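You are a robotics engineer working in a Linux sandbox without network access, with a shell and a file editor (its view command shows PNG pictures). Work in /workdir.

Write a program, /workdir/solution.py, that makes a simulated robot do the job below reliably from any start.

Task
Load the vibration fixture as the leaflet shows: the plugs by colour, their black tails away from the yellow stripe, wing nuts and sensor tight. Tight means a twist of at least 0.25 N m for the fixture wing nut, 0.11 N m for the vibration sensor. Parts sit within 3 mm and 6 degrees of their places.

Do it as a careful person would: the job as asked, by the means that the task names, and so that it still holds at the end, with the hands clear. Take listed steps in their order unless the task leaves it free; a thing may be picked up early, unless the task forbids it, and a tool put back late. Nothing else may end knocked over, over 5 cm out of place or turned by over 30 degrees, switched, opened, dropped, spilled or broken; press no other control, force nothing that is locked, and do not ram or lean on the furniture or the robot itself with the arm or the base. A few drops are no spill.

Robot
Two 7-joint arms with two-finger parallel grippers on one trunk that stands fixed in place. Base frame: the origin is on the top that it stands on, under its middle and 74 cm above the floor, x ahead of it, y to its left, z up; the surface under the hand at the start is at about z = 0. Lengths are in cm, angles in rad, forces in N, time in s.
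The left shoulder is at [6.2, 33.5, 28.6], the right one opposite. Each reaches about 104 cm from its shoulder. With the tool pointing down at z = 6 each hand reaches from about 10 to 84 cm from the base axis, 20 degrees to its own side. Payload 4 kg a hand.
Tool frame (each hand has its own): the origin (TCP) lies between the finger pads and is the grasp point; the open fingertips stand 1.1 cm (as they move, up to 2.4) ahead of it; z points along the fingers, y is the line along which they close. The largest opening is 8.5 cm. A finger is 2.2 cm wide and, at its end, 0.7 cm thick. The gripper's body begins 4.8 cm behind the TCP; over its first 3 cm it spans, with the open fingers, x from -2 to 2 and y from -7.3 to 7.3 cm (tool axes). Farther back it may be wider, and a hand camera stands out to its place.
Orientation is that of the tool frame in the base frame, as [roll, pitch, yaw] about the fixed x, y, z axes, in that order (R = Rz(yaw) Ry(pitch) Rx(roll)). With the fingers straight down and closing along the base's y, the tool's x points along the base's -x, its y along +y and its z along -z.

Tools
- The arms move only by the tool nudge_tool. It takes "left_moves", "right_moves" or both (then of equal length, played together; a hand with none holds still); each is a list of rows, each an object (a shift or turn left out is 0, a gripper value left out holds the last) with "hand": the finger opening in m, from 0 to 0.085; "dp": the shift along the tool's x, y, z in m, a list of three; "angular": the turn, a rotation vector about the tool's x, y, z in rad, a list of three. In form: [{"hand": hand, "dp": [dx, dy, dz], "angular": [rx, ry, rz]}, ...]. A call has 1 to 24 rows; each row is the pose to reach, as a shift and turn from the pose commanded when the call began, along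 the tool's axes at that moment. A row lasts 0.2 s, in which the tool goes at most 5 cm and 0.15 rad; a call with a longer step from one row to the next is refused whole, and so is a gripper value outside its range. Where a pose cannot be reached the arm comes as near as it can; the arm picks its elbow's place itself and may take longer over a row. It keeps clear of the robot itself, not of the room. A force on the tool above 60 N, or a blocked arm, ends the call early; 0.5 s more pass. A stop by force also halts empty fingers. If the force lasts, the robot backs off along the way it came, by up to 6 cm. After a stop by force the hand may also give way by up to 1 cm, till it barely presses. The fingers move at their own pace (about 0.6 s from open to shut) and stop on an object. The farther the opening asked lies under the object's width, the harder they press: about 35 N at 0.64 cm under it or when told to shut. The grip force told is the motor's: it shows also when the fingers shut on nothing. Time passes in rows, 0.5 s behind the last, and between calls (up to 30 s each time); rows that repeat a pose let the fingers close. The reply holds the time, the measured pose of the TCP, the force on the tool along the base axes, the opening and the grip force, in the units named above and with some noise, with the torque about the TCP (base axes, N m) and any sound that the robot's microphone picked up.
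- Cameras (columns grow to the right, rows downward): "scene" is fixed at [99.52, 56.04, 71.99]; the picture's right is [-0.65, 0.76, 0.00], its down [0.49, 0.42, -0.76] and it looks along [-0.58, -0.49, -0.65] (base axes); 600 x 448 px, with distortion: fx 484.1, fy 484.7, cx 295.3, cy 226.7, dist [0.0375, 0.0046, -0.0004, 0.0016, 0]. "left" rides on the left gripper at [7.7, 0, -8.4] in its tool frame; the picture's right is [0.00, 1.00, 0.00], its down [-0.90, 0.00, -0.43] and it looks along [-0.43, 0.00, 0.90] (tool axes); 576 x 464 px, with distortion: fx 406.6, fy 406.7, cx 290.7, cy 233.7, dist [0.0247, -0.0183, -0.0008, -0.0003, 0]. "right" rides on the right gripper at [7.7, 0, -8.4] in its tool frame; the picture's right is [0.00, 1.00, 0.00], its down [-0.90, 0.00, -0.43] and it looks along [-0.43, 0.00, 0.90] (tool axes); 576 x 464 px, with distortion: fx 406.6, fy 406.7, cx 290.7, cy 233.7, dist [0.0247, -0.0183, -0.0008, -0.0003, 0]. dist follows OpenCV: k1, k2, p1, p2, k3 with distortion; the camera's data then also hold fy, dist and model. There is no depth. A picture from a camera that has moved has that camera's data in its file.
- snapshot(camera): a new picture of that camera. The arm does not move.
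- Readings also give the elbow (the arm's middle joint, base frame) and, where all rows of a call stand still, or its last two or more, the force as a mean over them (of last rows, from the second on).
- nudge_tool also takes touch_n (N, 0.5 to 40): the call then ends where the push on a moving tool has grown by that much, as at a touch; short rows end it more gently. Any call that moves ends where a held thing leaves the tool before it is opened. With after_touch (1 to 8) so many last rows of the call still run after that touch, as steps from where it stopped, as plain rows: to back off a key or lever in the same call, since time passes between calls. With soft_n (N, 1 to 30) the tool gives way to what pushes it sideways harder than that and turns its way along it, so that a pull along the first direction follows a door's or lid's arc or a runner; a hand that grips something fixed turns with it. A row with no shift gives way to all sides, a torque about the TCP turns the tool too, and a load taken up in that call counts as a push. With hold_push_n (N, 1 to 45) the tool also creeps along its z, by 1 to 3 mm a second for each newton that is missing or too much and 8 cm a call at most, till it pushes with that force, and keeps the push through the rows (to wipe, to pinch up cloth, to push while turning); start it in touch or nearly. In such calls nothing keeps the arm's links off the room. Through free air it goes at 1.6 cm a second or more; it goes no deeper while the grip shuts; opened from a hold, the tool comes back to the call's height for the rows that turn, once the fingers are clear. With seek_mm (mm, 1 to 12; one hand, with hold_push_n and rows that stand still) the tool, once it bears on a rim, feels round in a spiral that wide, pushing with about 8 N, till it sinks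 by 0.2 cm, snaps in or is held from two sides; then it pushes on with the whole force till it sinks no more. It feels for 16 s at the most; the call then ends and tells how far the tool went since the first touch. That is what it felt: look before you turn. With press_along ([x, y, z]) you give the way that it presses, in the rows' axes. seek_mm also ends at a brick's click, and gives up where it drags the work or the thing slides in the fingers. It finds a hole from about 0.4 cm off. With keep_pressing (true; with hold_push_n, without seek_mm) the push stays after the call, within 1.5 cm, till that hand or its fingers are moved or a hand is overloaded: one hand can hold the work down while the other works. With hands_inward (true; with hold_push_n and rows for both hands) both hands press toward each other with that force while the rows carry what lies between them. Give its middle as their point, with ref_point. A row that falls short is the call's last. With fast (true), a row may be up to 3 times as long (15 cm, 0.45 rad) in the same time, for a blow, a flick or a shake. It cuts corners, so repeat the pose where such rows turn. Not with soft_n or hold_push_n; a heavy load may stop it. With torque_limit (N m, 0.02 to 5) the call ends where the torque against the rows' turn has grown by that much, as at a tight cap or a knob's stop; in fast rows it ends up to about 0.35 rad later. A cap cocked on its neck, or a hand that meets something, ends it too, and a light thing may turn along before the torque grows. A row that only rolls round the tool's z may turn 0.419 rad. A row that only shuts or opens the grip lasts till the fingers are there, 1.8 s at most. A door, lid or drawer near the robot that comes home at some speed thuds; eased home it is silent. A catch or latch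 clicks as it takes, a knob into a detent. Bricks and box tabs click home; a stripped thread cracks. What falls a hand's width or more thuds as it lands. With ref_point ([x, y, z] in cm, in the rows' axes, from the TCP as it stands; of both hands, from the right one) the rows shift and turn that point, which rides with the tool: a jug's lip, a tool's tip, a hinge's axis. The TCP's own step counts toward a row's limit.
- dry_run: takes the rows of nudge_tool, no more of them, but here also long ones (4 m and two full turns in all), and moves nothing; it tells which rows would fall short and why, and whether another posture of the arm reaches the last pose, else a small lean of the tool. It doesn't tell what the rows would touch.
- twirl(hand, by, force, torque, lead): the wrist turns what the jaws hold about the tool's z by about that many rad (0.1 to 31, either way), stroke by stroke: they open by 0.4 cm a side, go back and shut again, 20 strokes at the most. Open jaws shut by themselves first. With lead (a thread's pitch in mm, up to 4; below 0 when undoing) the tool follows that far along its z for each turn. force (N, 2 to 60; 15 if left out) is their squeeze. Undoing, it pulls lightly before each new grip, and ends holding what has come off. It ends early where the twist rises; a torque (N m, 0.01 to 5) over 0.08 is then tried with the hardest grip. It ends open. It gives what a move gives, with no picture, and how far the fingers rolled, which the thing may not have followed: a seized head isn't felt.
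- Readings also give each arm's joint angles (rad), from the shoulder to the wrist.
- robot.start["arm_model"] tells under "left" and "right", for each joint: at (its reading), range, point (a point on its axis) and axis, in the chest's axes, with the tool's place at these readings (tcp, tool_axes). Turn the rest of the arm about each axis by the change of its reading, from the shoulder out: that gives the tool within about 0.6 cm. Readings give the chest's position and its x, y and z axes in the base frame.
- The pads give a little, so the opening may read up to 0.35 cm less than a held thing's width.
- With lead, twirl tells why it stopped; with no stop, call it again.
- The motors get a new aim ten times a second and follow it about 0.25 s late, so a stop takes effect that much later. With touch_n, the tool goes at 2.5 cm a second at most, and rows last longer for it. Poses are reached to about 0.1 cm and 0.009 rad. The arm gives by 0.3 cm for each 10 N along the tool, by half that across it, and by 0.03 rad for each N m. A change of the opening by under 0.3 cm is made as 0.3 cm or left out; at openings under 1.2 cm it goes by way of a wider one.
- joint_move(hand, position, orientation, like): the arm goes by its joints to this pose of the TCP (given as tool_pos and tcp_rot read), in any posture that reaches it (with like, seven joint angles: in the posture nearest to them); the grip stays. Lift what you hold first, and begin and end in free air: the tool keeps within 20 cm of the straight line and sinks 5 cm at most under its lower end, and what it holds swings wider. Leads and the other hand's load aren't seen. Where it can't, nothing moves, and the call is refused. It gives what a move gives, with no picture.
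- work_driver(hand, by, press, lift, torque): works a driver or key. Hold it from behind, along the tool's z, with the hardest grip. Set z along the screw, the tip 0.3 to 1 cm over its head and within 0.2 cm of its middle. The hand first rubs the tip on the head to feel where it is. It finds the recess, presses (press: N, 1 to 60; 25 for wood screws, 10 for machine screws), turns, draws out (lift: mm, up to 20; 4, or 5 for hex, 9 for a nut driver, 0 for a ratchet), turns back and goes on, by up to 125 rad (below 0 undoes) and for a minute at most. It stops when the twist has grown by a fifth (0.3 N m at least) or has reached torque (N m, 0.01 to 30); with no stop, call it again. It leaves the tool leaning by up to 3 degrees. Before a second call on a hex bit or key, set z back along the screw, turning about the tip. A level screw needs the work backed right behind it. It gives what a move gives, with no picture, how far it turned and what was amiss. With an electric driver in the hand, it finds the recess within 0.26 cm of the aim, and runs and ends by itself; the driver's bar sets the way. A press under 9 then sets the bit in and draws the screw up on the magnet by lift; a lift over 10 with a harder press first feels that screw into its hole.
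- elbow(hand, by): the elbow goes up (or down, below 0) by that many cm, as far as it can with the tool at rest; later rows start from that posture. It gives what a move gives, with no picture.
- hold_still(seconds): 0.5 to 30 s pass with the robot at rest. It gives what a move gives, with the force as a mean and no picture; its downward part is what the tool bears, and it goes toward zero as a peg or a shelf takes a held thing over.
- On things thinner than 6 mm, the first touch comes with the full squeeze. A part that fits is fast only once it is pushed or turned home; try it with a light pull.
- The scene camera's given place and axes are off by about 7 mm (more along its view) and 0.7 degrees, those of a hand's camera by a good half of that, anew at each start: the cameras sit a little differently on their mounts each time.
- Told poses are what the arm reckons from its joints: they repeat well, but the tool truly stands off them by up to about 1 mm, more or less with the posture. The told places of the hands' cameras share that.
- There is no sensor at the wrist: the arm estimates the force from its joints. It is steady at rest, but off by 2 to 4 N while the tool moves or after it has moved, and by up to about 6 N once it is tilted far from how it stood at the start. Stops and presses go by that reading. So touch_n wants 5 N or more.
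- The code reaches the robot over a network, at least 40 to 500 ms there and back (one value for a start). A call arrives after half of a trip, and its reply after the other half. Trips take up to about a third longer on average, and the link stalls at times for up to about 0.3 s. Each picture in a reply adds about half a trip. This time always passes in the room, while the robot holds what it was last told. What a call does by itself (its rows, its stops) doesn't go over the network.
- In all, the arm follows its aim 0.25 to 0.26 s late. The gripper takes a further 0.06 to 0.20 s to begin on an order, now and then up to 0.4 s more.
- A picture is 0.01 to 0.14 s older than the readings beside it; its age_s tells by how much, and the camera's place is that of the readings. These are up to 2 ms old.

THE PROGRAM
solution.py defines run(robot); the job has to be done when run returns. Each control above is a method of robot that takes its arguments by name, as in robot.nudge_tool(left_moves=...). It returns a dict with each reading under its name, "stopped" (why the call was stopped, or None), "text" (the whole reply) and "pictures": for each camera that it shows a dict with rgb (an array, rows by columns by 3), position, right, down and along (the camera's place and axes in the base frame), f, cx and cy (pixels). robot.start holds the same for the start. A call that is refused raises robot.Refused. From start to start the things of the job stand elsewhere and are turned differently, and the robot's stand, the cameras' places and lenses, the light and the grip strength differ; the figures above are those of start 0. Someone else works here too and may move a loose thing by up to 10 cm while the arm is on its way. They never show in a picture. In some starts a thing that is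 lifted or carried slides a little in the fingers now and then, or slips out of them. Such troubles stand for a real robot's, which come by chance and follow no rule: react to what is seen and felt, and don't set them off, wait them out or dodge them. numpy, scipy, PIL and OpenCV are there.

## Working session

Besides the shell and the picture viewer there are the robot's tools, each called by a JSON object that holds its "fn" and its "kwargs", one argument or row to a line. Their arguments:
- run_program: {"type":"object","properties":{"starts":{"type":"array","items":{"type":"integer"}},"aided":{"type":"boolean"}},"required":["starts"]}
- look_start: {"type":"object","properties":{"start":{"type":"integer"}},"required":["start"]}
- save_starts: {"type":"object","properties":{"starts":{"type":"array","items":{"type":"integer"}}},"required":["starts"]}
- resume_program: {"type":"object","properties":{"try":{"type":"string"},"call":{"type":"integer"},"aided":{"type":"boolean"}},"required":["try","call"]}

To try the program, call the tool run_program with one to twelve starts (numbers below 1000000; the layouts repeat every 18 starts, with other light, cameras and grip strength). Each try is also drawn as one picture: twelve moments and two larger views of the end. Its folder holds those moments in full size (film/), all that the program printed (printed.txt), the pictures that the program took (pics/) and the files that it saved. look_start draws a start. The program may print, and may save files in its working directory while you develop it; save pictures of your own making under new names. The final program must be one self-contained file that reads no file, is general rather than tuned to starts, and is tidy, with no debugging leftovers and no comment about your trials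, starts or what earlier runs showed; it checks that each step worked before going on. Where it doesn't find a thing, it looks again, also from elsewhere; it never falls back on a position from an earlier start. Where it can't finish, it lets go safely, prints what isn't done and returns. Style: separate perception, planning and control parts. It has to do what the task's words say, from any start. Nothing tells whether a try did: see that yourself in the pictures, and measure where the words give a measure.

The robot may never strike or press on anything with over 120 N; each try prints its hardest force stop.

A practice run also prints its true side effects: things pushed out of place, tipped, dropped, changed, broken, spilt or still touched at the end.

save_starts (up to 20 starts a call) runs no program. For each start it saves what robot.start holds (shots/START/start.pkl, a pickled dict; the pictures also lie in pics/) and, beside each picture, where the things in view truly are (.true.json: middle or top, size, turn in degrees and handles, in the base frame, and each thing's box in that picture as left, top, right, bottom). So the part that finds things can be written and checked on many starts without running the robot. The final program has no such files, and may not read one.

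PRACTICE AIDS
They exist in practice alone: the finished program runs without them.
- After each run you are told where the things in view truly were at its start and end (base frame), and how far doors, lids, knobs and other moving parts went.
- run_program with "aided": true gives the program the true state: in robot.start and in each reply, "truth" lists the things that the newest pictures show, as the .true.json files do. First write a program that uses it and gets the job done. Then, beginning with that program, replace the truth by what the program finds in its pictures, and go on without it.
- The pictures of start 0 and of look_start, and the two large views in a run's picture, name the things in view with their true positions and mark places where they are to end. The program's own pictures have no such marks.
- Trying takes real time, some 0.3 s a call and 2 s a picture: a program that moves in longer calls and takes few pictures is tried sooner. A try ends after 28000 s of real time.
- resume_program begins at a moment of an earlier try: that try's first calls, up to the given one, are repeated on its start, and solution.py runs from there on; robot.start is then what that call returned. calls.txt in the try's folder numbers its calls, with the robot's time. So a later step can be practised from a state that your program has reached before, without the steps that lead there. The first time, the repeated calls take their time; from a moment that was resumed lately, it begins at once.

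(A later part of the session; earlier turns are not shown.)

```bash
cd /workdir; cat src/2c_scene.py src/3a_reach.py src/4a_arm.py
```

```text
KIT = {BASE: 1, LEAFLET: 1, SADDLE: 2, BAR: 1, **{shape: 2 for shape in PLUGS.values()}, SENSOR: 1, NUT: 2}
RECOGNISED = 0.5


def least_support(shape):
    """The support that a close picture gives to a true pose at the least; a nut's sides mirror the mat."""
    return 0.25 if shape is NUT else 0.5


class Scene:
    """What is known of the table: where the things of the kit are, and where the mat is."""

    def __init__(self):
        self.things, self.ground = [], Ground()

    def all(self, shape):
        return [thing for thing in self.things if thing.shape is shape]

    def besides(self, *left_out):
        return [thing for thing in self.things if thing not in left_out]

    @property
    def base(self):
        return self.all(BASE)[0]

    @property
    def stack(self):
        return [self.base] + [thing for thing in self.things if thing.mounted]

    def missing(self):
        return [shape for shape, count in KIT.items() if len(self.all(shape)) < count]

    def take_stock(self, views):
        """Looks in the pictures for what is missing of the kit."""
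        for view in views:
            self.ground.add(view)
        for shape in self.missing():
            if shape is LEAFLET:
                found = [self.ground.board(base.middle) for base in self.all(BASE)]
            else:
                rests = [rest for rest in shape.rests if rest in ('level', 'upright')]
                found = [thing for view in views for thing in find(
                    view, shape, self.things, ground_point(view), 0.8 * view.eye[2], rests, count=3)]
            for thing in sorted(found, key=lambda thing: -thing.score):
                if thing.score > RECOGNISED and shape in self.missing() and not self.overlaps(thing):
                    self.things.append(thing)
                    self.ground.add_footprint(thing)

    def overlaps(self, thing):
        return any(thing.boxes.grown(-0.15).touches(other.boxes.grown(-0.15))
                   for other in self.besides(thing) if thing.shape is not LEAFLET)

    def sharpen(self, views):
        """Fits all things anew to the pictures that show them."""
        for thing in self.things:
            showing = [view for view in views if shown(view, thing) > (0.2 if thing.shape is LEAFLET else 0.9)]
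            if showing and thing.shape is not BASE:
                fitted = refine(showing, thing, self.besides(thing), 1.2)
                if fitted.support > 0.4:
                    thing.pose = fitted.pose

    def recognise(self, views, thing, radius):
        """Finds a loose thing again near where it was; if it isn't there, it counts as missing."""
        others = self.besides(thing)
        found = find(views[0], thing.shape, others, thing.middle, radius, floors=[max(thing.floor[2, 3], 0)])
        if len(views) > 1:
            seen = [evidence(view, {solid.paint for solid in thing.shape.solids}, others) for view in views]
            found = [refine(views, guess, others, 0.2) for guess in found]
            for guess in found:
                guess.score = np.mean([rate(view, guess, signs) for view, signs in zip(views, seen)])
                guess.score *= 0.75 + 0.25 * guess.support
        found = [guess for guess in found if guess.score > RECOGNISED and guess.support > least_support(thing.shape)]
        if not found:
            self.things.remove(thing)
            return False
        best = max(found, key=lambda guess: guess.score)
        if thing.shape.period < 2 * PI and best.pose[:3, 0] @ thing.pose[:3, 0] < 0:
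            best.pose = best.pose @ about_z(PI)
        thing.pose, thing.rest, thing.score, thing.support = best.pose, best.rest, best.score, best.support
        return True

    def fixture(self):
        """The base with all that is mounted on it, as one thing."""
        back = inverse(self.base.pose)
        solids = [solid.moved(back @ part.pose) for part in self.stack[1:] for solid in part.shape.solids]
        return Thing(Shape('fixture', BASE.solids + solids), self.base.pose)

    def track_fixture(self, view, search=False):
        """Corrects the fixture's pose by a picture; tells whether it was seen there."""
        fixture, others = self.fixture(), self.besides(*self.stack)
        if search:
            found = find(view, fixture.shape, others, fixture.middle, 14.0)
            fixture = found[0] if found else fixture
        fitted = refine([view], fixture, others, 0.25)
        self.base.support = fitted.support
        if fitted.support < 0.4:
            return False
        change = fitted.pose @ inverse(self.base.pose)
        for part in self.stack:
            part.pose = change @ part.pose
        return True

    def track_part(self, view, part, lift=0.0, tilt=0.0):
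        """Corrects the pose of a part on the fixture by a picture; tells whether it was seen there."""
        fitted = refine([view], part, self.besides(part), 0.25, lift, tilt)
        part.support = fitted.support
        if fitted.support < 0.6 * least_support(part.shape) or coverage(view, fitted) < 0.45:
            return False
        part.pose = fitted.pose
        return True

    def track_turn(self, view, part):
        """Finds how a screwed-on part is turned on its stud."""
        guesses = [Thing(part.shape, part.pose @ about_z(angle), part.rest) for angle in np.arange(12) * PI / 12]
        best = max((refine([view], guess, self.besides(part), 0.1) for guess in guesses), key=lambda fit: fit.support)
        part.pose, part.support = frame(place_of(part.pose), best.pose[:3, :3]), best.support

    def track_held(self, view, thing):
        """Corrects the pose of a thing in the fingers, where it may have slid; tells whether it was seen there."""
        pads, others = view.tool @ shift(z=1.5), self.besides(thing)
        spin = 0.1 if thing.shape is NUT else 0.02

        def fit(start, spread, reaches):
            def moved(change):
                return Thing(thing.shape, pads @ nudged(start, change) @ inverse(pads) @ thing.pose)

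            change, support = fit_edges(lambda change: [(view, moved(change))], spread, reaches, others)
            return support * coverage(view, moved(change)), moved(change).pose

        merit, pose = fit(np.eye(4), (0.15, 0.06, 0.1, 0.01, 0.03, spin), (8, 5, 3, 2, 2))
        swing = 0.01 if thing.shape in THREADS else 0.12
        starts = [shift(x) for x in (0, -0.5, 0.5, -1, 1)] + [shift(z=0.4) @ about_y(k * swing / 2) for k in range(-2, 3)]
        slid = max((fit(start, (0.6, 0.06, 0.4, 0.01, swing, spin), (14, 8, 4, 2, 2)) for start in starts),
                   key=lambda result: result[0])
        if slid[0] > merit + (0.03 if thing.shape in BEAMS else 0.25):
            merit, pose = slid
        thing.pose, thing.support = pose, merit
        return merit > 0.8 * least_support(thing.shape)


# ======================================================================================
# Planning
# ======================================================================================

ROW_SHIFT, ROW_TURN = 4.0, 0.14


class Reach:
    """Kinematics of one arm with its elbow up."""

    def __init__(self, start, side):
        model = start['arm_model'][side]
        points = np.array(model['point']) + start['chest position']
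        self.shoulder = points[1]
        self.upper, self.fore = np.linalg.norm(points[3] - points[1]), np.linalg.norm(points[5] - points[3])
        self.hand = np.linalg.norm(np.array(model['tcp']) + start['chest position'] - points[5])
        back, signs = np.eye(4), []
        for axis, angle in zip(unit(np.array(model['axis'])), model['at']):
            signs.append(np.sign((back[:3, :3] @ axis).sum()))
            back = back @ turn(-angle * axis)
        self.signs = np.array(signs)
        self.tool_at_zero = back[:3, :3] @ np.array(model['tool_axes']).T

    def posture(self, tool):
        """Joint angles, elbow and wrist for a tool pose, or None where the arm can't take it."""
        wrist = place_of(tool) - self.hand * tool[:3, 2]
        x, y, z = wrist - self.shoulder
        out, span = np.hypot(x, y), np.sqrt(x * x + y * y + z * z)
        if not (26.0 < span < self.upper + self.fore - 1.2 and out > 16.0):
            return None
        azimuth = np.arctan2(y, x)
        bend = PI - np.arccos((self.upper ** 2 + self.fore ** 2 - span ** 2) / (2 * self.upper * self.fore))
        lean = np.arctan2(out, z) - np.arctan2(self.fore * np.sin(bend), self.upper + self.fore * np.cos(bend))
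        rest = (about_z(azimuth) @ about_y(lean + bend))[:3, :3].T @ tool[:3, :3] @ self.tool_at_zero.T
        joints = np.array([azimuth, lean, 0, bend, np.arctan2(rest[1, 2], rest[0, 2]),
                           np.arccos(np.clip(rest[2, 2], -1, 1)), np.arctan2(rest[2, 1], -rest[2, 0])])
        if abs(azimuth) > 2.4 or abs(joints[4]) > 2.2 or not 0.2 < joints[5] < 1.97 or abs(joints[6]) > 2.97:
            return None
        elbow = self.shoulder + self.upper * apply(about_z(azimuth) @ about_y(lean), UP)
        return joints * self.signs, elbow, wrist

    def strain(self, tool):
        """How near a reachable pose comes to the arm's limits: 0 is at ease."""
        joints = abs(self.posture(tool)[0])
        near = np.array([joints[6] - 2.4, 0.75 - joints[3], joints[3] - 2.2, 0.5 - joints[5], joints[5] - 1.7])
        return 4 * np.maximum(near, 0).sum()

    @staticmethod
    def forearm(elbow, wrist):
        along = unit(elbow - wrist)
        across = unit(np.cross(UP, along))
        return Boxes((elbow + wrist)[None] / 2, np.c_[along, across, np.cross(along, across)][None],
                     np.array([[np.linalg.norm(elbow - wrist) / 2, 5.0, 4.8]]))


def straight(start, goal, long_way=False, stride=ROW_SHIFT):
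    """Evenly spaced poses after start up to goal; the tool's tilt and spin change separately."""
    tilts, spins = [], []
    for pose in (start, goal):
        axis = np.cross(-UP, pose[:3, 2])
        size = np.linalg.norm(axis)
        tilts.append(axis * (np.arctan2(size, -pose[2, 2]) / max(size, 1e-9)))
        spins.append(yaw_of(turn(-tilts[-1]) @ pose @ DOWN))
    tilt, spin, way = tilts[1] - tilts[0], wrap(spins[1] - spins[0]), place_of(goal) - place_of(start)
    if long_way:
        spin -= 2 * PI * np.sign(spin)
    count = int(np.ceil(max(np.linalg.norm(way) / stride, (np.linalg.norm(tilt) + abs(spin)) / ROW_TURN, 1e-6)))
    return [frame(place_of(start) + way * k) @ turn(tilts[0] + tilt * k) @ about_z(spins[0] + spin * k) @ DOWN
            for k in np.arange(1, count + 1) / count]


class Space:
    """Where one arm may go among given obstacles, with its opening and what it holds."""

    def __init__(self, reach, obstacles, opening, load=None):
        self.reach, self.obstacles, self.load = reach, obstacles, load
        self.fingers, self.hand = finger_boxes(opening), hand_boxes(opening)

    def allows(self, tool, margin=0.0):
        posture = self.reach.posture(tool)
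        if posture is None:
            return False
        hand = Boxes.join([self.hand.at(tool).grown(0.25), Reach.forearm(*posture[1:])])
        near = self.fingers.at(tool)
        if self.load is not None:
            near = Boxes.join([near, self.load.at(tool)])
        return (hand.lowest().min() > 0.5 + margin and near.lowest().min() > margin - 0.45
                and not Boxes.join([hand, near]).touches(self.obstacles, margin))

    def passable(self, start, poses, margin):
        """Whether the arm can follow the poses; less room is asked close to both ends."""
        postures = [self.reach.posture(pose) for pose in poses]
        if any(posture is None for posture in postures):
            return False
        first = self.reach.posture(start)
        joints = [posture[0] for posture in ([first] if first else []) + postures]
        if len(joints) > 1 and abs(np.diff(joints, axis=0)).max() > 0.8:
            return False
        ends = np.array([place_of(start), place_of(poses[-1])])
        for before, pose in zip([start] + poses, poses):
            for probe in (straight(before, pose, stride=2.0) if place_of(pose)[2] < 22 else [pose]):
                from_ends = np.linalg.norm(ends[:, :2] - place_of(probe)[:2], axis=1).min()
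                if not self.allows(probe, min(margin, 0.3 * from_ends)):
                    return False
        return True

    def route(self, start, goal, margin=1.0):
        """The lowest clear way between two poses, as a list of rows; None if there is none."""
        lifts = sorted(itertools.product((0, 4, 9, 16, 26, 36), repeat=2), key=sum)
        for detour in (False, True):
            for rise, fall in lifts:
                leave, arrive = raised(start, rise), raised(goal, fall)
                if (rise and not self.allows(leave)) or (fall and not self.allows(arrive)):
                    continue
                for long_way in (False, True):
                    across = self.swept(leave, arrive, long_way) if detour else straight(leave, arrive, long_way)
                    poses = (straight(start, leave) if rise else []) + across + (straight(arrive, goal) if fall else [])
                    if self.passable(start, poses, margin):
                        return poses
        return None

    def swept(self, start, goal, long_way):
        """Like a straight way, but on an arc about the shoulder that leans toward the arm's easy working radius."""
        ends = np.array([complex(*(place_of(pose) - self.reach.shoulder)[:2]) for pose in (start, goal)])
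        poses = straight(start, goal, long_way, ROW_SHIFT / 2)
        swept = []
        for k, pose in zip(np.arange(1, len(poses) + 1) / len(poses), poses):
            radius, azimuth = abs(ends) @ (1 - k, k), np.angle(ends) @ (1 - k, k)
            leeway = 0.2 * abs(ends[1] - ends[0])
            radius += np.clip(45 - radius, -leeway, leeway) * np.sin(PI * k)
            x, y = self.reach.shoulder[:2] + radius * np.array([np.cos(azimuth), np.sin(azimuth)])
            swept.append(frame((x, y, pose[2, 3]), pose[:3, :3]))
        return swept


def looking_at(target, distance, yaw, slant=0.0):
    """Tool pose whose camera sees the target in mid picture; at slant 0 it looks straight down."""
    rotation = about_z(yaw) @ DOWN @ about_y(0.445 - slant)
    return frame(target) @ rotation @ frame(-apply(CAMERA_ON_TOOL, (0, 0, distance)))




def shows_whole(tool, thing):
    """Whether the hand's camera has all of a thing in its picture, and looks down on it steeply enough."""
    camera = tool @ CAMERA_ON_TOOL
    corners = apply(inverse(camera) @ thing.pose, thing.shape.corners)
    return bool((abs(corners[:, :2]) < (0.62, 0.5) * corners[:, 2:]).all()
                and unit(place_of(camera) - thing.middle)[2] > 0.75)
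# ======================================================================================
# Control
# ======================================================================================

class Trouble(Exception):
    """A step did not work."""


class Slipped(Exception):
    """What the hand held has left it."""


class Arm:
    """One arm with its gripper and camera; keeps track of the commanded pose (its aim)."""

    def __init__(self, robot, side):
        self.robot, self.side = robot, side
        self.reach = Reach(robot.start, side)
        self.reply = robot.start
        self.aim = self.pose
        self.mount = np.eye(4)
        self.load, self.holds = None, None

    def reading(self, name):
        return np.array(self.reply[f'{self.side}_{name}'], float)

    @property
    def pose(self):
        return frame(self.reading('tool_pos'), Rotation.from_euler('xyz', self.reading('tcp_rot')).as_matrix())

    @property
    def width(self):
        return float(self.reading('width'))

    def accept(self, reply, goal):
        """Takes note of a move's reply; returns why the move ended short of its goal, or None."""
        self.reply, stopped = reply, reply['stopped']
        distance, angle = apart(goal, self.pose)
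        if not stopped and (distance > 0.5 or angle > 0.06):
            stopped = 'fell short'
        self.aim = self.pose if stopped else goal
        if self.load is not None:
            self.load.pose = self.aim @ self.holds
            if 'left the tool' in (stopped or ''):
                raise Slipped(f'the {self.load.shape.name} slipped out of the fingers')
        return stopped

    def play(self, steps, goal, opening, **options):
        """One call of rows, each a shift and a rotation vector from the present aim."""
        rows = [{'dp': (np.array(way) / 100).tolist(), 'angular': [float(part) for part in spin]} for way, spin in steps]
        if opening is not None:
            rows[0]['hand'] = float(np.clip(opening, 0, 8.5)) / 100
        return self.accept(self.robot.nudge_tool(**{f'{self.side}_moves': rows}, **options), goal)

    def follow(self, poses, opening=None, **options):
        """Moves through the poses; returns why it stopped early, or None."""
        for first in range(0, len(poses), 24):
            part = poses[first:first + 24]
            steps = [inverse(self.aim) @ pose for pose in part]
            stopped = self.play([(place_of(step), rotation_vector(step)) for step in steps], part[-1], opening, **options)
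            if stopped:
                return stopped
        return None

    def move(self, goal, opening=None, stride=ROW_SHIFT):
        return self.follow(straight(self.aim, goal, stride=stride), opening)

    def feel(self, goal, force=6.0):
        """Moves slowly toward the goal till it touches something; returns how much of the way is left."""
        start = self.aim
        poses = straight(start, goal, stride=0.5)
        stopped = self.follow(poses, touch_n=force)
        way = place_of(goal) - place_of(start)
        left = (place_of(goal) - place_of(self.aim)) @ unit(way)
        if stopped and "row's line" in stopped:
            self.aim = frame(-left * unit(way)) @ goal
        return left

    def roll(self, angle, step, sink=0.0, **options):
        """Turns about the tool's axis while sinking along it."""
        count = int(np.ceil(abs(angle) / step))
        steps = [((0, 0, sink * k), (0, 0, angle * k)) for k in np.arange(1, count + 1) / count]
        return self.play(steps, self.aim @ shift(z=sink) @ about_z(angle), None, **options)

    def grip(self, opening):
        self.follow([self.aim] * 2, opening)

    def release(self, opening):
        self.load = None
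        self.grip(opening)

    def swing_to(self, goal):
        """Goes by the joints to a pose in free air, ending with the elbow up."""
        return self.accept(self.robot.joint_move(
            hand=self.side, position=place_of(goal).tolist(), like=self.reach.posture(goal)[0].tolist(),
            orientation=Rotation.from_matrix(goal[:3, :3]).as_euler('xyz').tolist()), goal)

    def raise_elbow(self):
        posture = self.reach.posture(self.aim)
        if posture is not None and posture[1][2] - self.reading('elbow')[2] > 3:
            self.accept(self.robot.elbow(hand=self.side, by=float(posture[1][2] - self.reading('elbow')[2])), self.aim)

    def look(self):
        """A picture with the arm at rest."""
        self.follow([self.aim])
        return View(self.robot.snapshot(camera=self.side)['pictures'][self.side], self.pose, self.width, self.mount)
```

```bash
cd /workdir; cat src/3b_plan.py
```

```text
HOVER = 8.0
STAND_UP_TILT = {NUT: 0.47, SENSOR: 0.0}


@dataclass
class Thread:
    """How a part is screwed on."""
    stud: float  # the stud's height over the seat
    entry: float  # its height over its seat when the thread takes
    pitch: float
    strokes: tuple  # the angles after which the fingers can take it anew
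    opening: float  # lets the fingers turn back around it
    stop_twist: float
    proof_twist: float


THREADS = {NUT: Thread(1.7, 0.8, 0.125, (PI, PI / 2), 4.6, 0.5, 0.4),
           SENSOR: Thread(0.7, 0.3, 0.08, (PI, PI / 3), 3.3, 0.25, 0.22)}


def trial_offsets(shape):
    """Where to try a part, relative to its measured seat, one after the other."""
    if shape in THREADS:
        beside = [about_z(angle) @ shift(0.13) @ about_z(-angle) for angle in np.arange(6) * PI / 3]
    elif shape in BEAMS:
        beside = [shift(0.12), shift(-0.12), shift(y=0.12), shift(y=-0.12), about_z(0.013), about_z(-0.013)]
    else:
        beside = [shift(0.15), shift(-0.15)]
    return [np.eye(4)] * 2 + beside


@dataclass(eq=False)
class Grip:
    """A way to hold a resting part. An onward grip suits its next stage: standing it up, or mounting it."""
    name: tuple
    tool: np.ndarray  # in the frame of the floor under the part
    holds: np.ndarray  # the part in the tool frame
    width: float
    opening: float
    cost: float
    onward: bool
    by_tips: bool = False


def make_grip(resting, point, facing, pitch, roll, width, opening, depth, cost, onward):
    """A grip whose fingertips reach a depth beyond a point, but stay off the floor.

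    The camera looks in from the side that facing names; a positive pitch raises it.
    """
    tool = frame(point) @ about_z(facing + PI) @ DOWN @ about_y(pitch) @ about_x(roll) @ shift(z=depth - fingertip(width))
    lowest = min(finger_boxes(gap).at(tool).lowest().min() for gap in (width, opening))
    tool = tool @ shift(z=min(lowest - 0.17, 0) / -tool[2, 2])
    return Grip((point[0], facing, pitch, roll, width), tool, inverse(tool) @ resting, width, opening,
                cost + abs(roll) * 2, onward)


def beam_grips(shape):
    width, resting = (SADDLE_WIDTH if shape is SADDLE else BAR_WIDTH), shape.rests['level']
    offsets = {2.3: 0.0, 0.0: 0.4, -2.3: 0.8, 4.6: 1.0, -4.6: 1.2, 6.3: 1.5, -6.3: 1.5}
    leans = [(pitch, 0) for pitch in (0.17, 0.35, 0.0, 0.52, -0.25, -0.52)] + [(0.17, 0.1), (0.17, -0.1)]
    for facing, offset, (pitch, roll) in itertools.product((0, PI), offsets, leans):
        yield make_grip(resting, (offset * np.cos(facing), 0, 0.6), facing, pitch, roll, width, width + 1.3, 0.6,
                        offsets[offset] + 2 * abs(pitch - 0.17) + 2 * bool(roll),
                        abs(offset) < 3 and -0.1 < pitch < 0.4 and not roll)


def plug_grips(shape):
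    resting = shape.rests['level']
    body, _, axis = place_of(resting)
    for facing, lean, roll in itertools.product((PI, 0), (0, 0.25, 0.5, -0.25), (0, 0.3, -0.3)):
        pitch = -lean * np.cos(facing)
        tail = body + 3.55 + 1.4 * max(-lean, 0)
        yield make_grip(resting, (tail, 0, axis), facing, pitch, roll, PLUG_TAIL, 3.0, 0.8,
                        2 * abs(lean) + 0.2 * (facing == 0), abs(lean) < 0.3)
    for facing, pitch in itertools.product((0, PI), (0, 0.25, -0.25, 0.5, -0.5)):
        yield make_grip(resting, (body, 0, axis), facing, pitch, 0, PLUG_WIDTH, 4.0, 0.8, abs(pitch), False)
    for facing, lean, roll in itertools.product((0, PI), (0, 0.25), (0, 0.3, -0.3)):
        yield make_grip(resting, (body - 3.2, 0, axis), facing, lean * np.cos(facing), roll, PLUG_TAIL, 3.0, 0.8,
                        1 + lean, False)


def upright_grips(shape):
    width, facings = (NUT_BODY, 2) if shape is NUT else (SENSOR_FLATS, 6)
    for facing, pitch in itertools.product(np.arange(facings) * 2 * PI / facings, (0, 0.35, -0.35)):
        yield make_grip(shape.rests['upright'], (0, 0, 0.6), facing, pitch, 0, width, 3.3, 0.6, abs(pitch), pitch == 0)


def lying_sensor_grips():
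    resting = SENSOR.rests['level']
    foot = resting[0, 3]
    for facing, pitch in ((PI, PI / 4), (0, -PI / 4)):
        yield make_grip(resting, (foot + 1.57, 0, 0.93), facing, pitch, 0, SENSOR_BODY, 3.3, 0.05, 0.5 * (pitch < 0), True)
    for facing, pitch, roll in itertools.product((0, PI), (0, 0.3, -0.3), (0, 0.2, -0.2)):
        yield make_grip(resting, (foot + 2.15, 0, 0.93), facing, pitch, roll, SENSOR_BODY, 3.3, 0.8, abs(pitch), False)


def lying_nut_grips(rest):
    """From wing tip to wing tip, the low finger on the low wing; or from foot to wing tops, to move it."""
    likely = {'rolled left': 0.11, 'rolled right': -0.11}.get(rest, 0.0)
    ahead = {'nose down': 0.9, 'inverted': 0.0}.get(rest, 1.0)
    for facing, pitch, roll in itertools.product((0, PI), (0, 0.25, -0.25), (0.0, 0.11, -0.11)):
        rolled = shift(z=NUT_BODY / 2) @ about_x(roll) @ shift(z=-NUT_BODY / 2)
        tool = (rolled @ shift(0.5 if pitch else ahead) @ about_z(facing + PI) @ DOWN @ about_y(pitch)
                @ shift(z=-fingertip(NUT_SPAN)))
        tool = raised(tool, -finger_boxes(NUT_SPAN).at(tool).lowest().min())
        holds = inverse(tool) @ rolled @ NUT.rests['level']
        yield Grip((facing, pitch, roll), tool, holds, NUT_SPAN, 4.6, 3.5 * (roll != likely) + 6 * abs(pitch),
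                   facing == pitch == 0, by_tips=True)
    for facing, pitch in itertools.product((PI / 2, -PI / 2), (0, 0.3, -0.3)):
        yield make_grip(NUT.rests[rest], (-0.1, 0, 0.85), facing, pitch, 0, 1.85, 3.4, 0.8, 3 + abs(pitch), False)


@lru_cache(maxsize=None)
def grips(shape, rest):
    if rest == 'upright':
        return list(upright_grips(shape))
    if shape in STAND_UP_TILT:
        return list(lying_nut_grips(rest) if shape is NUT else lying_sensor_grips())
    return list(beam_grips(shape) if shape in BEAMS else plug_grips(shape))


@dataclass(eq=False)
class Transfer:
    """One pick and place: onto the seat, or else onto the mat, where a given outcome is expected."""
    thing: Thing
    arm: object
    grip: Grip
    goal: np.ndarray
    cost: float
    outcome: Thing = None
    stroke: float = 0.0

    @property
    def pick(self):
        return self.thing.floor @ self.grip.tool

    @property
    def hover(self):
        return self.pick @ shift(z=-HOVER)

    @property
    def place(self):
        return self.goal @ inverse(self.grip.holds)

    @property
    def lead(self):
        """From how high over its goal the part is lowered."""
        if self.outcome is None and self.thing.shape in BEAMS:
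            return STUD_TOP + 1.5 - self.goal[2, 3]
        return 3.5


class Planner:
    """Chooses the arm, the grip and, where one grip can't do it all, the spot for putting a part down between."""

    def __init__(self, scene, arms):
        self.scene, self.arms = scene, arms

    def obstacles(self, without=None):
        return Boxes.join([TRUNK] + [thing.boxes.grown(0.8 if thing.shape is LEAFLET else 0.0)
                                     for thing in self.scene.besides(without)])

    def space(self, arm, opening, without=None, holds=None):
        load = None if without is None or holds is None else without.shape.boxes.at(holds)
        return Space(arm.reach, self.obstacles(without), opening, load)

    def effort(self, space, tools, margin):
        """What it costs an arm to take these poses one after the other: infinite if it can't."""
        if not all(space.allows(tool, margin) for tool in tools):
            return np.inf
        rolls = [space.reach.posture(tool)[0][6] for tool in tools]
        if abs(np.diff(rolls)).max() > 1.5:
            return np.inf
        return max(space.reach.strain(tool) for tool in tools) + 0.7 * (not space.allows(tools[0], 0.8))

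    def pick_effort(self, space, grip, floor):
        tool = floor @ grip.tool
        return self.effort(space, [tool, tool @ shift(z=-3), tool @ shift(z=-HOVER), raised(tool, 5)], 0.2)

    def place_effort(self, space, grip, goal):
        tool = goal @ inverse(grip.holds)
        return self.effort(space, [tool, raised(tool, 5), tool @ shift(z=-5)], 0.4)

    def mount_effort(self, space, grip, seat, stroke):
        tool = seat @ inverse(grip.holds)
        tools = [tool @ about_z(angle) for angle in np.arange(stroke + 0.2, 0, -0.3) if stroke]
        tools += [tool, raised(tool, 3), raised(tool, max(STUD_TOP + 2 - seat[2, 3], 6))]
        return self.effort(space, tools, 0.05) + (1.5 if 0 < stroke < PI else 0)

    def spots(self, thing, resting):
        """Poses of a thing on open mat, the nearest and most open first."""
        points = self.scene.ground.points[::8, ::8].reshape(-1, 3)
        points = points[self.scene.ground.room(points) > 5]
        boxes = self.obstacles(thing)
        outside = abs(np.einsum('nbi,bij->nbj', points[:, None] - boxes.centres, boxes.axes)) - boxes.halves
        clear = np.linalg.norm(np.maximum(outside, 0), axis=2).min(1)
        ways = np.linalg.norm(points - thing.middle, axis=1) + 0.5 * np.linalg.norm(points - self.scene.base.middle, axis=1)
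        for point in points[np.argsort(ways - 5 * np.minimum(clear, 10))[:120]]:
            floors = [frame(point) @ about_z(yaw) for yaw in np.arange(12) * PI / 6]
            yield [floor for floor in floors if self.is_open(thing.shape, floor @ resting, boxes)]

    def is_open(self, shape, pose, obstacles):
        return (self.scene.ground.room(apply(pose, shape.corners[::3])).min() > 2.5
                and not shape.boxes.at(pose).touches(obstacles, 2.0))

    def plan(self, thing, seats):
        """The next transfer that brings a thing nearer to one of its equivalent seats, or None."""
        shape = thing.shape
        spaces = lru_cache(maxsize=None)(lambda arm, opening: self.space(arm, opening, thing))
        picks = []
        for arm, grip in itertools.product(self.arms, grips(shape, thing.rest)):
            cost = self.pick_effort(spaces(arm, grip.opening), grip, thing.floor)
            if cost < np.inf:
                distance, angle = apart(arm.aim, thing.floor @ grip.tool @ shift(z=-HOVER))
                cost += grip.cost + 2 * thing.failed_grips.count(grip.name) + min(0.1 * distance + angle, 1.0)
                picks.append((arm, grip, cost))
        onward = [pick for pick in picks if pick[1].onward]
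        if shape in STAND_UP_TILT and thing.rest != 'upright':
            direct = self.via_mat(thing, onward, spaces, 'upright', self.followers(shape, 'upright'))
            followers = self.followers(shape, 'level')
        else:
            thread = THREADS.get(shape)
            endings = {(arm, grip): [
                (self.mount_effort(spaces(arm, thread.opening if thread else grip.opening), grip, seat, stroke), seat, stroke)
                for seat in seats for stroke in (thread.strokes if thread else [0])]
                for arm, grip in itertools.product(self.arms, grips(shape, thing.rest)) if grip.onward}
            direct = self.first_passable([Transfer(thing, arm, grip, seat, cost + more, stroke=stroke)
                                          for arm, grip, cost in onward for more, seat, stroke in endings[arm, grip]])
            followers = [(arm, [grip], grip.cost + min(end[0] for end in ends))
                         for (arm, grip), ends in endings.items()]
        if direct and direct.cost < 4.0:
            return direct
        staged = self.via_mat(thing, picks, spaces, 'upright' if thing.rest == 'upright' else 'level', followers)
        if staged:
            staged.cost += 3.0 + len(thing.stopovers)
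        return min(filter(None, (direct, staged)), key=lambda transfer: transfer.cost, default=None)

    def followers(self, shape, rest):
        """Who may take a part on from the mat: an arm, the grips that it may need, and the cost."""
        onward = [grip for grip in grips(shape, rest) if grip.onward]
        if shape is NUT and rest != 'upright':
            return [(arm, onward, 0.0) for arm in self.arms]
        return [(arm, [grip], grip.cost) for arm in self.arms for grip in onward]

    def via_mat(self, thing, picks, spaces, rest, followers):
        """The best transfer to a nearby spot on the mat where the thing rests as asked, and a follower can take it."""
        shape = thing.shape
        picks, followers = [sorted([way for way in ways if way[2] < np.inf], key=lambda way: way[2])[:12]
                            for ways in (picks, followers)]
        resting = released = shape.rests[rest]
        if rest == 'upright' != thing.rest:
            resting, released = tipped(0), shape.grounded(tipped(STAND_UP_TILT[shape]))
        options, workable = [], 0
        for rank, floors in enumerate(self.spots(thing, released) if picks and followers else ()):
            known = len(options)
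            for floor in floors:
                outcome = Thing(shape, floor @ resting, rest)
                later = min(cost + max(self.pick_effort(spaces(arm, grip.opening), grip, outcome.floor) for grip in needed)
                            for arm, needed, cost in followers)
                later += sum(np.linalg.norm(place_of(floor) - used) < 3 for used in thing.stopovers)
                for arm, grip, cost in picks if later < np.inf else ():
                    transfer = Transfer(thing, arm, grip, floor @ released, 0.0, outcome)
                    transfer.cost = (cost + later + 0.03 * rank + 0.1 * apart(transfer.pick, transfer.place)[1]
                                     + self.place_effort(spaces(arm, grip.opening + 0.6), grip, transfer.goal))
                    if transfer.cost < np.inf and self.over_mat(transfer.place):
                        options.append(transfer)
            workable += len(options) > known
            if workable >= 6:
                break
        return self.first_passable(options)

    def over_mat(self, tool):
        """Whether a low, slanting hand stays over ground that was seen to be free."""
        along = apply(tool, [(0, 0, -back) for back in (10, 20, 30)])
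        return bool(((self.scene.ground.room(along) > 3) | (along[:, 2] > 17)).all())

    def first_passable(self, transfers):
        """The cheapest transfer whose arm finds a way to the thing and on to the goal."""
        @lru_cache(maxsize=None)
        def gets_there(arm, grip, thing):
            return bool(self.space(arm, grip.opening).route(arm.aim, thing.floor @ grip.tool @ shift(z=-HOVER)))

        tries = 0
        for transfer in sorted(transfers, key=lambda transfer: transfer.cost):
            if transfer.cost < np.inf and tries < 12 and gets_there(transfer.arm, transfer.grip, transfer.thing):
                space = self.space(transfer.arm, transfer.grip.width, transfer.thing, transfer.grip.holds)
                if space.route(raised(transfer.pick, 3), raised(transfer.place, transfer.lead)):
                    return transfer
                tries += 1
        return None

    def outlook(self, transfer):
        """Where the arm looks at a thing before gripping it: best on the grip's line of approach."""
        arm, thing, pick = transfer.arm, transfer.thing, transfer.pick
        space = self.space(arm, transfer.grip.opening)
        upright = frame(place_of(pick)) @ about_z(np.arctan2(-pick[0, 1], pick[1, 1])) @ DOWN
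        options = [tool @ shift(z=-back) for back in (HOVER, 11, 14, 18) for tool in (pick, upright)]
        options = [tool for tool in options if shows_whole(tool, thing) and space.allows(tool, 0.2)]
        options += self.viewpoints(arm, thing.middle, 20 + thing.shape.radius)[:4]
        return next((tool for tool in options if space.route(tool, transfer.hover)), transfer.hover)

    def viewpoints(self, arm, target, distance, turned=0.0):
        """Tool poses from which the arm's camera sees a point, the easiest first."""
        space = self.space(arm, 8.5)
        inward = np.arctan2(*(arm.reach.shoulder - target)[1::-1])
        options = [(looking_at(target, distance + 8 * slant, inward + turned + yaw, slant), slant + 0.2 * abs(yaw))
                   for slant in (0.0, 0.2, 0.35, 0.5) for yaw in (0, 0.8, -0.8, 1.6, -1.6, 2.4, -2.4)]
        options = [(tool, cost + arm.reach.strain(tool)) for tool, cost in options if space.allows(tool, 2.0)]
        return [tool for tool, _ in sorted(options, key=lambda option: option[1])]
```

```bash
cd /workdir; cat dev/lg.sh; cat dev/rv.py; W=200 dev/lg.sh 026_start0 | head -70
```

```text
#!/bin/bash
# compact log
for d in "$@"; do echo "== $d"; grep -v "^ *\. " /workdir/runs/$d/log.txt | sed -E 's/^( *)(pick|mount [a-z ]+|sight|put_down|inspect [a-z]+) <.*/\1\2/; s/ cpu[0-9.]+$//; s/ level / /g; s/ z \[[^]]*\]//' | grep -vE "^ *(=> (sight|inspect True|pick True|survey)|sight$|pick$|inspect|calibrate|survey|sharpen)" | cut -c1-${W:-210}; done
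exec(open('/workdir/dev/pv.py').read())
import json
SH={s.name:s for s in KIT}
def rload(run,n,after=False):
    d=glob.glob(f'/workdir/runs/{run}')[0]; m=pickle.load(open(d+'/meta.pkl','rb'))[n]
    f=[f for f in sorted(glob.glob(d+'/pics/*.png'),key=lambda f:int(os.path.basename(f).split('_')[0])) if not os.path.basename(f).startswith('000_')][n]
    pic=json.load(open(f[:-4]+'.json')); pic['rgb']=cv2.imread(f)[...,::-1]
    v=View(pic,m['tool'],m['width'],m['mount']); v.truth=m['truth']; v.meta=m; v.n=n
    sc=Scene(); sc.things=[Thing(SH[a],p.copy(),r,mounted=mo) for a,p,r,mo in (m.get('after',m['state']) if after else m['state'])]
    return v,sc
def show(items,nc=2,scl=1.4,box=None):
    ims=[]
    for it in items:
        run,n=it.split(':'); v,sc=rload(run,int(n),True)
        T=[t for t in sc.things if t.shape is not LEAFLET and shown(v,t)>0.05]
        im=overlay(v,T,sc.things,sc=scl,box=box and (apply(v.tool,(0,0,box[0])),box[1])); cv2.putText(im,it,(3,14),0,.5,(0,255,255),1); ims.append(im)
    sheet(ims,nc)
if __name__=='__main__' and sys.argv[0].endswith('rv.py'):
    a=sys.argv[1:]; box=None
    if a[2].startswith('b'): box=tuple(map(int,a.pop(2)[1:].split(',')))
    show(a[2:],int(a[0]),float(a[1]),box)
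== 026_start0
  take_stock [v0,v1,v2,v3,v4,v5,v6,v7,v8] -> None 
next_transfer [lower saddle] -> [lower saddle,<T left <saddle [64.95, 28.58, 1.78] yaw 9.7 s0.95/0.84> grip [2.3, 0.0, 0.0, 0.0, 4.57] to [44.9, 12.6, 1.4] seat st0.0 c2.0>] 
  recognise [v21] <saddle [64.91, 28.47, 1.78] yaw 9.6 s0.98/0.96> 3.00 -> True  d[-0.05, -0.11, 0.0] r[-0.0, 0.0, -0.1] sup0.96 TRUE [65.0, 28.5, 1.8] yaw 10.0 tilt 0
next_transfer [lower saddle] -> [lower saddle,<T left <saddle [64.91, 28.47, 1.78] yaw 9.6 s0.98/0.96> grip [2.3, 0.0, 0.0, 0.0, 4.57] to [44.9, 12.6, 1.4] seat st0.0 c1.3>] 
mount lower saddle
    track_held v22 <saddle [44.96, 12.5, 14.81] yaw 2.4 s0.98/0.89> -> True  d[0.04, -0.05, 0.05] r[0.0, -0.0, -0.1] sup0.89 TRUE [45.0, 12.6, 14.8] yaw 2.0 tilt 0
    track_fixture v22 -> True  d[0.03, 0.01, 0.0] r[-0.0, -0.0, -0.1] sup0.97 TRUE [44.9, 12.6, 5.7] yaw 3.0 tilt 0
  slide_on left [44.91, 12.58, 1.4]
    !! Slipped the saddle slipped out of the fingers
  !! Slipped the saddle slipped out of the fingers
search left [44.93, 12.55, 13.82]
  take_stock [v23] -> None 
  take_stock [v24] -> None 
    take_stock [v25,v26,v27,v28,v29,v30,v31,v32,v33] -> None 
    take_stock [v34,v35,v36,v37,v38,v39,v40,v41,v42] -> None 
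    withdraw right
    withdraw right
    withdraw right
    withdraw right
    !! Trouble the right arm could not get to its place (no clear way)
  !! Trouble the right arm could not get to its place (no clear way)
next_transfer [lower saddle] -> [lower saddle,<T right <saddle [68.03, 8.51, 1.78] yaw 5.7 s0.97/0.93> grip [2.3, 0.0, 0.35, 0.0, 4.57] to [44.9, 12.6, 1.4] seat st0.0 c2.1>] 
  recognise [v48] <saddle [68.04, 8.49, 1.78] yaw 5.6 s0.99/0.96> 3.00 -> True  d[0.01, -0.02, 0.0] r[0.0, 0.0, -0.2] sup0.96 TRUE [68.0, 8.5, 1.8] yaw -174.0 tilt 0
next_transfer [lower saddle] -> [lower saddle,<T right <saddle [68.04, 8.49, 1.78] yaw 5.6 s0.99/0.96> grip [2.3, 0.0, 0.35, 0.0, 4.57] to [44.9, 12.6, 1.4] seat st0.0 c1.7>] 
mount lower saddle
    track_held v49 <saddle [44.85, 12.57, 14.83] yaw 2.7 s0.99/0.94> -> True  d[-0.06, 0.0, 0.05] r[-0.0, -0.4, -0.1] sup0.94 TRUE [44.9, 12.6, 14.8] yaw -177.0 tilt 0
    track_fixture v49 -> True  d[0.05, 0.05, 0.0] r[0.0, -0.0, 0.0] sup0.92 TRUE [44.9, 12.6, 5.7] yaw 3.0 tilt 0
  slide_on right [44.96, 12.64, 1.4]
  => slide_on False
    track_held v50 <saddle [44.93, 12.64, 14.82] yaw 2.6 s0.99/0.93> -> True  d[-0.01, -0.0, 0.05] r[0.0, -0.2, -0.1] sup0.93 TRUE [45.0, 12.7, 14.8] yaw -177.0 tilt 0
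    track_fixture v50 -> True  d[-0.0, -0.01, 0.0] r[0.0, -0.0, -0.1] sup0.82 TRUE [44.9, 12.6, 5.7] yaw 3.0 tilt 0
  slide_on right [44.95, 12.62, 1.4]
  => slide_on False
    track_held v51 <saddle [44.95, 12.68, 14.75] yaw 2.7 s0.99/0.93> -> True  d[0.01, -0.0, -0.01] r[0.0, -0.4, 0.1] sup0.93 TRUE [45.0, 12.7, 14.7] yaw -177.0 tilt 0
    track_fixture v51 -> True  d[-0.0, 0.0, 0.0] r[0.0, -0.0, 0.0] sup0.96 TRUE [44.9, 12.6, 5.7] yaw 3.0 tilt 0
  slide_on right [45.07, 12.63, 1.4]
  => slide_on False
    track_held v52 <saddle [44.96, 12.62, 14.7] yaw 2.7 s0.99/0.93> -> True  d[0.01, -0.01, -0.07] r[0.0, -0.3, -0.0] sup0.93 TRUE [45.0, 12.7, 14.7] yaw -177.0 tilt 0
    track_fixture v52 -> True  d[0.01, 0.01, 0.0] r[0.0, -0.0, 0.1] sup0.94 TRUE [44.9, 12.6, 5.7] yaw 3.0 tilt 0
  slide_on right [44.84, 12.63, 1.4]
  => slide_on False
    track_held v53 <saddle [44.98, 12.72, 14.82] yaw 2.6 s0.99/0.97> -> True  d[-0.01, 0.02, 0.03] r[0.0, -0.1, 0.1] sup0.97 TRUE [45.0, 12.7, 14.8] yaw -177.0 tilt 1
    track_fixture v53 -> True  d[0.0, 0.01, 0.0] r[0.0, -0.0, -0.1] sup0.92 TRUE [44.9, 12.6, 5.7] yaw 3.0 tilt 0
  slide_on right [44.96, 12.76, 1.4]
  => slide_on False
    track_held v54 <saddle [45.04, 12.69, 14.75] yaw 2.6 s0.99/0.95> -> True  d[0.02, 0.01, 0.0] r[0.0, -0.5, -0.1] sup0.95 TRUE [45.1, 12.7, 14.7] yaw -177.0 tilt 0
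    track_fixture v54 -> True  d[-0.0, 0.0, 0.0] r[-0.0, -0.0, 0.1] sup0.94 TRUE [44.9, 12.6, 5.7] yaw 3.0 tilt 0
  slide_on right [44.96, 12.53, 1.4]
  => slide_on False
    track_held v55 <saddle [45.02, 12.7, 14.73] yaw 2.6 s0.99/0.92> -> True  d[-0.01, -0.02, -0.01] r[-0.0, -0.2, 0.1] sup0.92 TRUE [45.1, 12.7, 14.7] yaw -177.0 tilt 0
    track_fixture v55 -> True  d[0.01, -0.0, 0.0] r[0.0, -0.0, -0.0] sup0.94 TRUE [44.9, 12.6, 5.7] yaw 3.0 tilt 0
  slide_on right [44.96, 12.64, 1.4]
  => slide_on False
    track_held v56 <saddle [44.97, 12.7, 14.75] yaw 2.7 s0.99/0.95> -> True  d[-0.01, 0.02, -0.02] r[0.1, -0.6, -0.0] sup0.95 TRUE [45.0, 12.7, 14.7] yaw -177.0 tilt 0
    track_fixture v56 -> True  d[-0.02, -0.01, 0.0] r[0.0, -0.0, 0.0] sup0.94 TRUE [44.9, 12.6, 5.7] yaw 3.0 tilt 0
  slide_on right [44.95, 12.63, 1.4]
  => slide_on False
  !! Trouble the lower saddle did not go onto its seat
put_down
  !! Slipped the saddle slipped out of the fingers
search right [68.24, 8.54, 3.82]
  take_stock [v57] -> None 
  take_stock [v58] -> None 
    take_stock [v59,v60,v61,v62,v63,v64,v65,v66,v67] -> None 
    take_stock [v68,v69,v70,v71,v72,v73,v74,v75,v76] -> None 
    withdraw right
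    withdraw right
    withdraw right
    withdraw right
```

```bash
cd /workdir; grep -n -A12 "slide_on left" runs/026_start0/log.txt | head -30 | cut -c1-330; grep -n -A12 "^put_down" runs/026_start0/log.txt | head -12 | cut -c1-330; tail -20 runs/026_start0/calls.txt | cut -c1-200; cat runs/026_start0/printed.txt | head -30
```

```text
78:  slide_on left [44.91, 12.58, 1.4]
79-    . 162.7 nudge l 4  [47.21, 12.83, 14.25] w 4.6 F [0.5, 0.3, 0.9] Mz 0.02 q [-0.1, 0.0, -0.5]  e [0.07, 0.09, -0.04] [3.0, -0.0, -3.0]
80-    . 163.5 nudge l 1  [47.18, 12.67, 14.87] w 4.6 F [0.0, 0.2, -0.4] Mz 0.02 q [-0.1, 0.0, -0.5]  e [0.08, 0.0, -0.02] [3.0, -0.0, -5.0]
81-    . 164.5 nudge l 3  [47.16, 12.72, 14.32] w 2.6 F [0.6, -0.5, 1.5] Mz 0.22 q [-0.0, 0.0, -0.5] row 3 (left hand): the held thing left the tool heard: thud e [0.06, 0.05, 0.03] [1.0, 2.0, 4.0]
82-    !! Slipped the saddle slipped out of the fingers
83-  !! Slipped the saddle slipped out of the fingers
84-. 166.1 nudge l 2 h6.5  [47.15, 12.7, 14.3] w 6.47 F [0.3, -0.8, 1.1] Mz 0.22 q [-0.0, 0.0, -0.5]  e [-0.01, -0.02, -0.02] [0.0, 0.0, 0.0]
85-search left [44.93, 12.55, 13.82]
86-  . 167.8 nudge l 5 h8.5  [41.76, 11.59, 21.08] w 8.48 F [-0.4, -0.8, 1.3] Mz 0.25 q [0.4, 0.5, -1.4]  e [0.01, 0.04, -0.02] [-1.0, 2.0, 2.0]
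87-  . 168.6 nudge l 1  [41.78, 11.55, 21.05] w 8.48 F [-0.4, -0.8, 1.2] Mz 0.26 q [0.4, 0.5, -1.4]  e [0.03, -0.0, -0.05] [1.0, 2.0, 1.0]
88-  take_stock [v23] -> None  cpu0.2
89-  . 171.3 nudge l 9 h8.5  [43.45, 9.56, 34.09] w 8.48 F [0.0, -1.1, 1.7] Mz 0.06 q [0.5, 0.2, -1.8]  e [0.02, -0.01, -0.01] [1.0, -2.0, -1.0]
90-  . 172.1 nudge l 1  [43.45, 9.58, 34.04] w 8.48 F [-0.2, -0.9, 1.8] Mz 0.05 q [0.5, 0.2, -1.8]  e [0.02, 0.01, -0.06] [2.0, -2.0, -1.0]
--
544:  slide_on left [44.87, 12.6, 1.4]
545-    . 705.0 nudge l 4  [46.62, 12.62, 14.46] w 4.6 F [0.2, -0.3, 0.3] Mz 0.09 q [0.6, -0.3, -0.3]  e [-0.15, -0.06, -0.1] [6.0, -1.0, -6.0]
546-    . 705.8 nudge l 1  [46.69, 12.68, 15.05] w 4.6 F [-1.3, -0.9, -0.4] Mz 0.03 q [0.6, -0.3, -0.3]  e [-0.19, -0.03, -0.11] [7.0, -1.0, -10.0]
547-    . 707.0 nudge l 3  [46.73, 12.62, 14.48] w 4.6 F [-0.2, -0.1, -0.1] Mz 0.02 q [0.6, -0.3, -0.3]  e [-0.15, -0.09, -0.08] [6.0, -1.0, -9.0]
548-    . 707.8 nudge l 1  [46.7, 12.68, 15.12] w 4.6 F [-0.2, 0.2, 0.1] Mz -0.08 q [0.6, -0.3, -0.3]  e [-0.2, -0.06, -0.04] [6.0, -1.0, -6.0]
549-    . 709.0 nudge l 3  [46.76, 12.67, 14.47] w 4.6 F [-1.1, -0.3, 0.7] Mz 0.14 q [0.6, -0.3, -0.3]  e [-0.14, -0.07, -0.09] [6.0, -1.0, -4.0]
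550-    . 713.0 nudge l 23 {'touch_n': 6.0} [46.79, 12.66, 7.59] w 4.6 F [-1.6, 0.0, 1.8] Mz 0.1 q [0.5, -0.4, -0.2] row 17 (left hand): TOUCH e [-0.11, -0.08, 4.13] [3.0, -9.0, -7.0]
551-    . 714.1 nudge l 9 {'touch_n': 10.0} [46.78, 12.67, 7.58] w 4.6 F [-0.7, -0.1, 0.6] Mz 0.05 q [0.5, -0.4, -0.2] row 3 (left hand): TOUCH e [-0.12, -0.07, 4.12] [3.0, -11.0, -7.0]
552-    . 715.3 nudge l 9 {'touch_n': 14.0} [46.8, 12.67, 7.58] w 4.6 F [-0.7, -0.5, 0.7] Mz 0.05 q [0.5, -0.4, -0.2] row 3 (left hand): TOUCH e [-0.1, -0.07, 4.12] [1.0, -7.0, -7.0]
553-  => slide_on False
554-  . 717.6 nudge l 8  [46.61, 12.62, 15.56] w 4.6 F [-0.7, -1.0, -1.8] Mz 0.09 q [0.6, -0.3, -0.3]  e [-0.16, -0.06, -0.0] [6.0, -1.0, -1.0]
555-  sight <T left <saddle level [44.87, 12.6, 14.78] yaw 2.8 s0.92/0.82> grip [2.3, 0.0, 0.17, 0.0, 4.57] to [45.0, 12.7, 1.4] seat st0.0 c1.5> ..
556-    . 718.4 nudge l 1  [46.61, 12.63, 15.53] w 4.6 F [-0.8, -1.0, -1.8] Mz 0.08 q [0.6, -0.3, -0.3]  e [-0.16, -0.05, -0.03] [6.0, -1.0, -1.0]
--
561:  slide_on left [44.87, 12.6, 1.4]
562-    . 721.3 nudge l 4  [46.57, 12.69, 14.45] w 4.6 F [0.7, 0.5, 0.1] Mz 0.07 q [0.6, -0.3, -0.3]  e [-0.18, -0.04, -0.04] [6.0, -5.0, -1.0]
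303:put_down <T right <saddle level [44.95, 12.63, 14.78] yaw 2.6 s0.99/0.95> grip [2.3, 0.0, 0.35, 0.0, 4.57] to [68.0, 8.5, 0.0] level st0.0 c0.0>
304-  . 419.6 nudge r 9  [69.89, 8.71, 6.17] w 4.6 F [-0.3, -1.1, -0.8] Mz -0.04 q [-0.2, 0.4, -0.7]  e [0.06, 0.05, 0.12] [-1.0, 3.0, -3.0]
305-  . 421.4 nudge r 9 {'touch_n': 5.0} [70.02, 8.71, 4.59] w 0.0 F [-1.8, -0.1, 0.1] Mz -0.06 q [-0.2, 0.4, -0.7] row 6 (right hand): the held thing left the tool e [0.19, 0.05, 2.84] [0.0, -2.0, -2.0]
306-  !! Slipped the saddle slipped out of the fingers
307-. 422.8 nudge r 2 h6.5  [69.95, 8.81, 4.52] w 6.45 F [-0.9, 0.6, 0.2] Mz -0.11 q [-0.2, 0.4, -0.7]  e [-0.07, 0.1, -0.07] [-0.0, 2.0, -0.0]
308-search right [68.24, 8.54, 3.82]
309-  . 424.6 nudge r 6 h8.5  [65.4, 6.58, 20.98] w 8.53 F [0.4, -0.4, 1.0] Mz 0.01 q [-0.4, 0.5, -0.3]  e [-0.07, -0.1, -0.12] [3.0, -4.0, 1.0]
310-  . 425.4 nudge r 1  [65.42, 6.7, 21.04] w 8.53 F [-0.1, -1.1, 1.1] Mz -0.02 q [-0.4, 0.4, -0.3]  e [-0.05, 0.02, -0.06] [3.0, -3.0, -0.0]
311-  take_stock [v57] -> None  cpu0.2
312-  . 427.2 nudge r 4 h8.5  [65.37, 6.64, 34.09] w 8.53 F [-2.2, 2.5, 1.3] Mz -0.04 q [-0.5, 0.4, -0.2]  e [-0.11, -0.04, -0.01] [3.0, -3.0, -0.0]
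313-  . 428.0 nudge r 1  [65.38, 6.64, 34.1] w 8.53 F [-2.6, 2.4, 1.7] Mz -0.02 q [-0.5, 0.4, -0.2]  e [-0.1, -0.04, -0.0] [4.0, -3.0, -0.0]
314-  take_stock [v58] -> None  cpu0.2
869 1318.1 s nudge_tool
870 1318.2 s snapshot
871 1321.1 s nudge_tool
872 1321.9 s nudge_tool
873 1322.0 s snapshot
874 1324.5 s nudge_tool
875 1325.3 s nudge_tool
876 1325.4 s snapshot
877 1328.2 s nudge_tool
878 1329.0 s nudge_tool
879 1329.1 s snapshot
880 1332.8 s nudge_tool
881 1335.2 s nudge_tool
882 1336.6 s nudge_tool
883 1337.6 s nudge_tool
884 1342.6 s nudge_tool
885 1347.3 s nudge_tool
886 1348.8 s nudge_tool
887 1348.9 s snapshot
888 1354.1 s nudge_tool
Trying again: the right arm could not get to its place (no clear way).
Trying again: the right arm could not get to its place (no clear way).
Trying again: the lower saddle did not go onto its seat.
Trying again: the lower saddle did not go onto its seat.
Trying again: the fixture is not seen where it was.
Trying again: the right arm could not get to its place (no clear way).
Trying again: the fixture is not seen where it was.
Trying again: the fixture is not seen where it was.
Trying again: the fixture is not seen where it was.
Trying again: the fixture is not seen where it was.
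Stopped: the lower saddle could not be mounted. Not done: lower saddle, lower blue plug, lower orange plug, lower grey plug, upper saddle, upper grey plug, upper blue plug, upper orange plug, clamp bar, left wing nut, right wing nut, vibration sensor.
```

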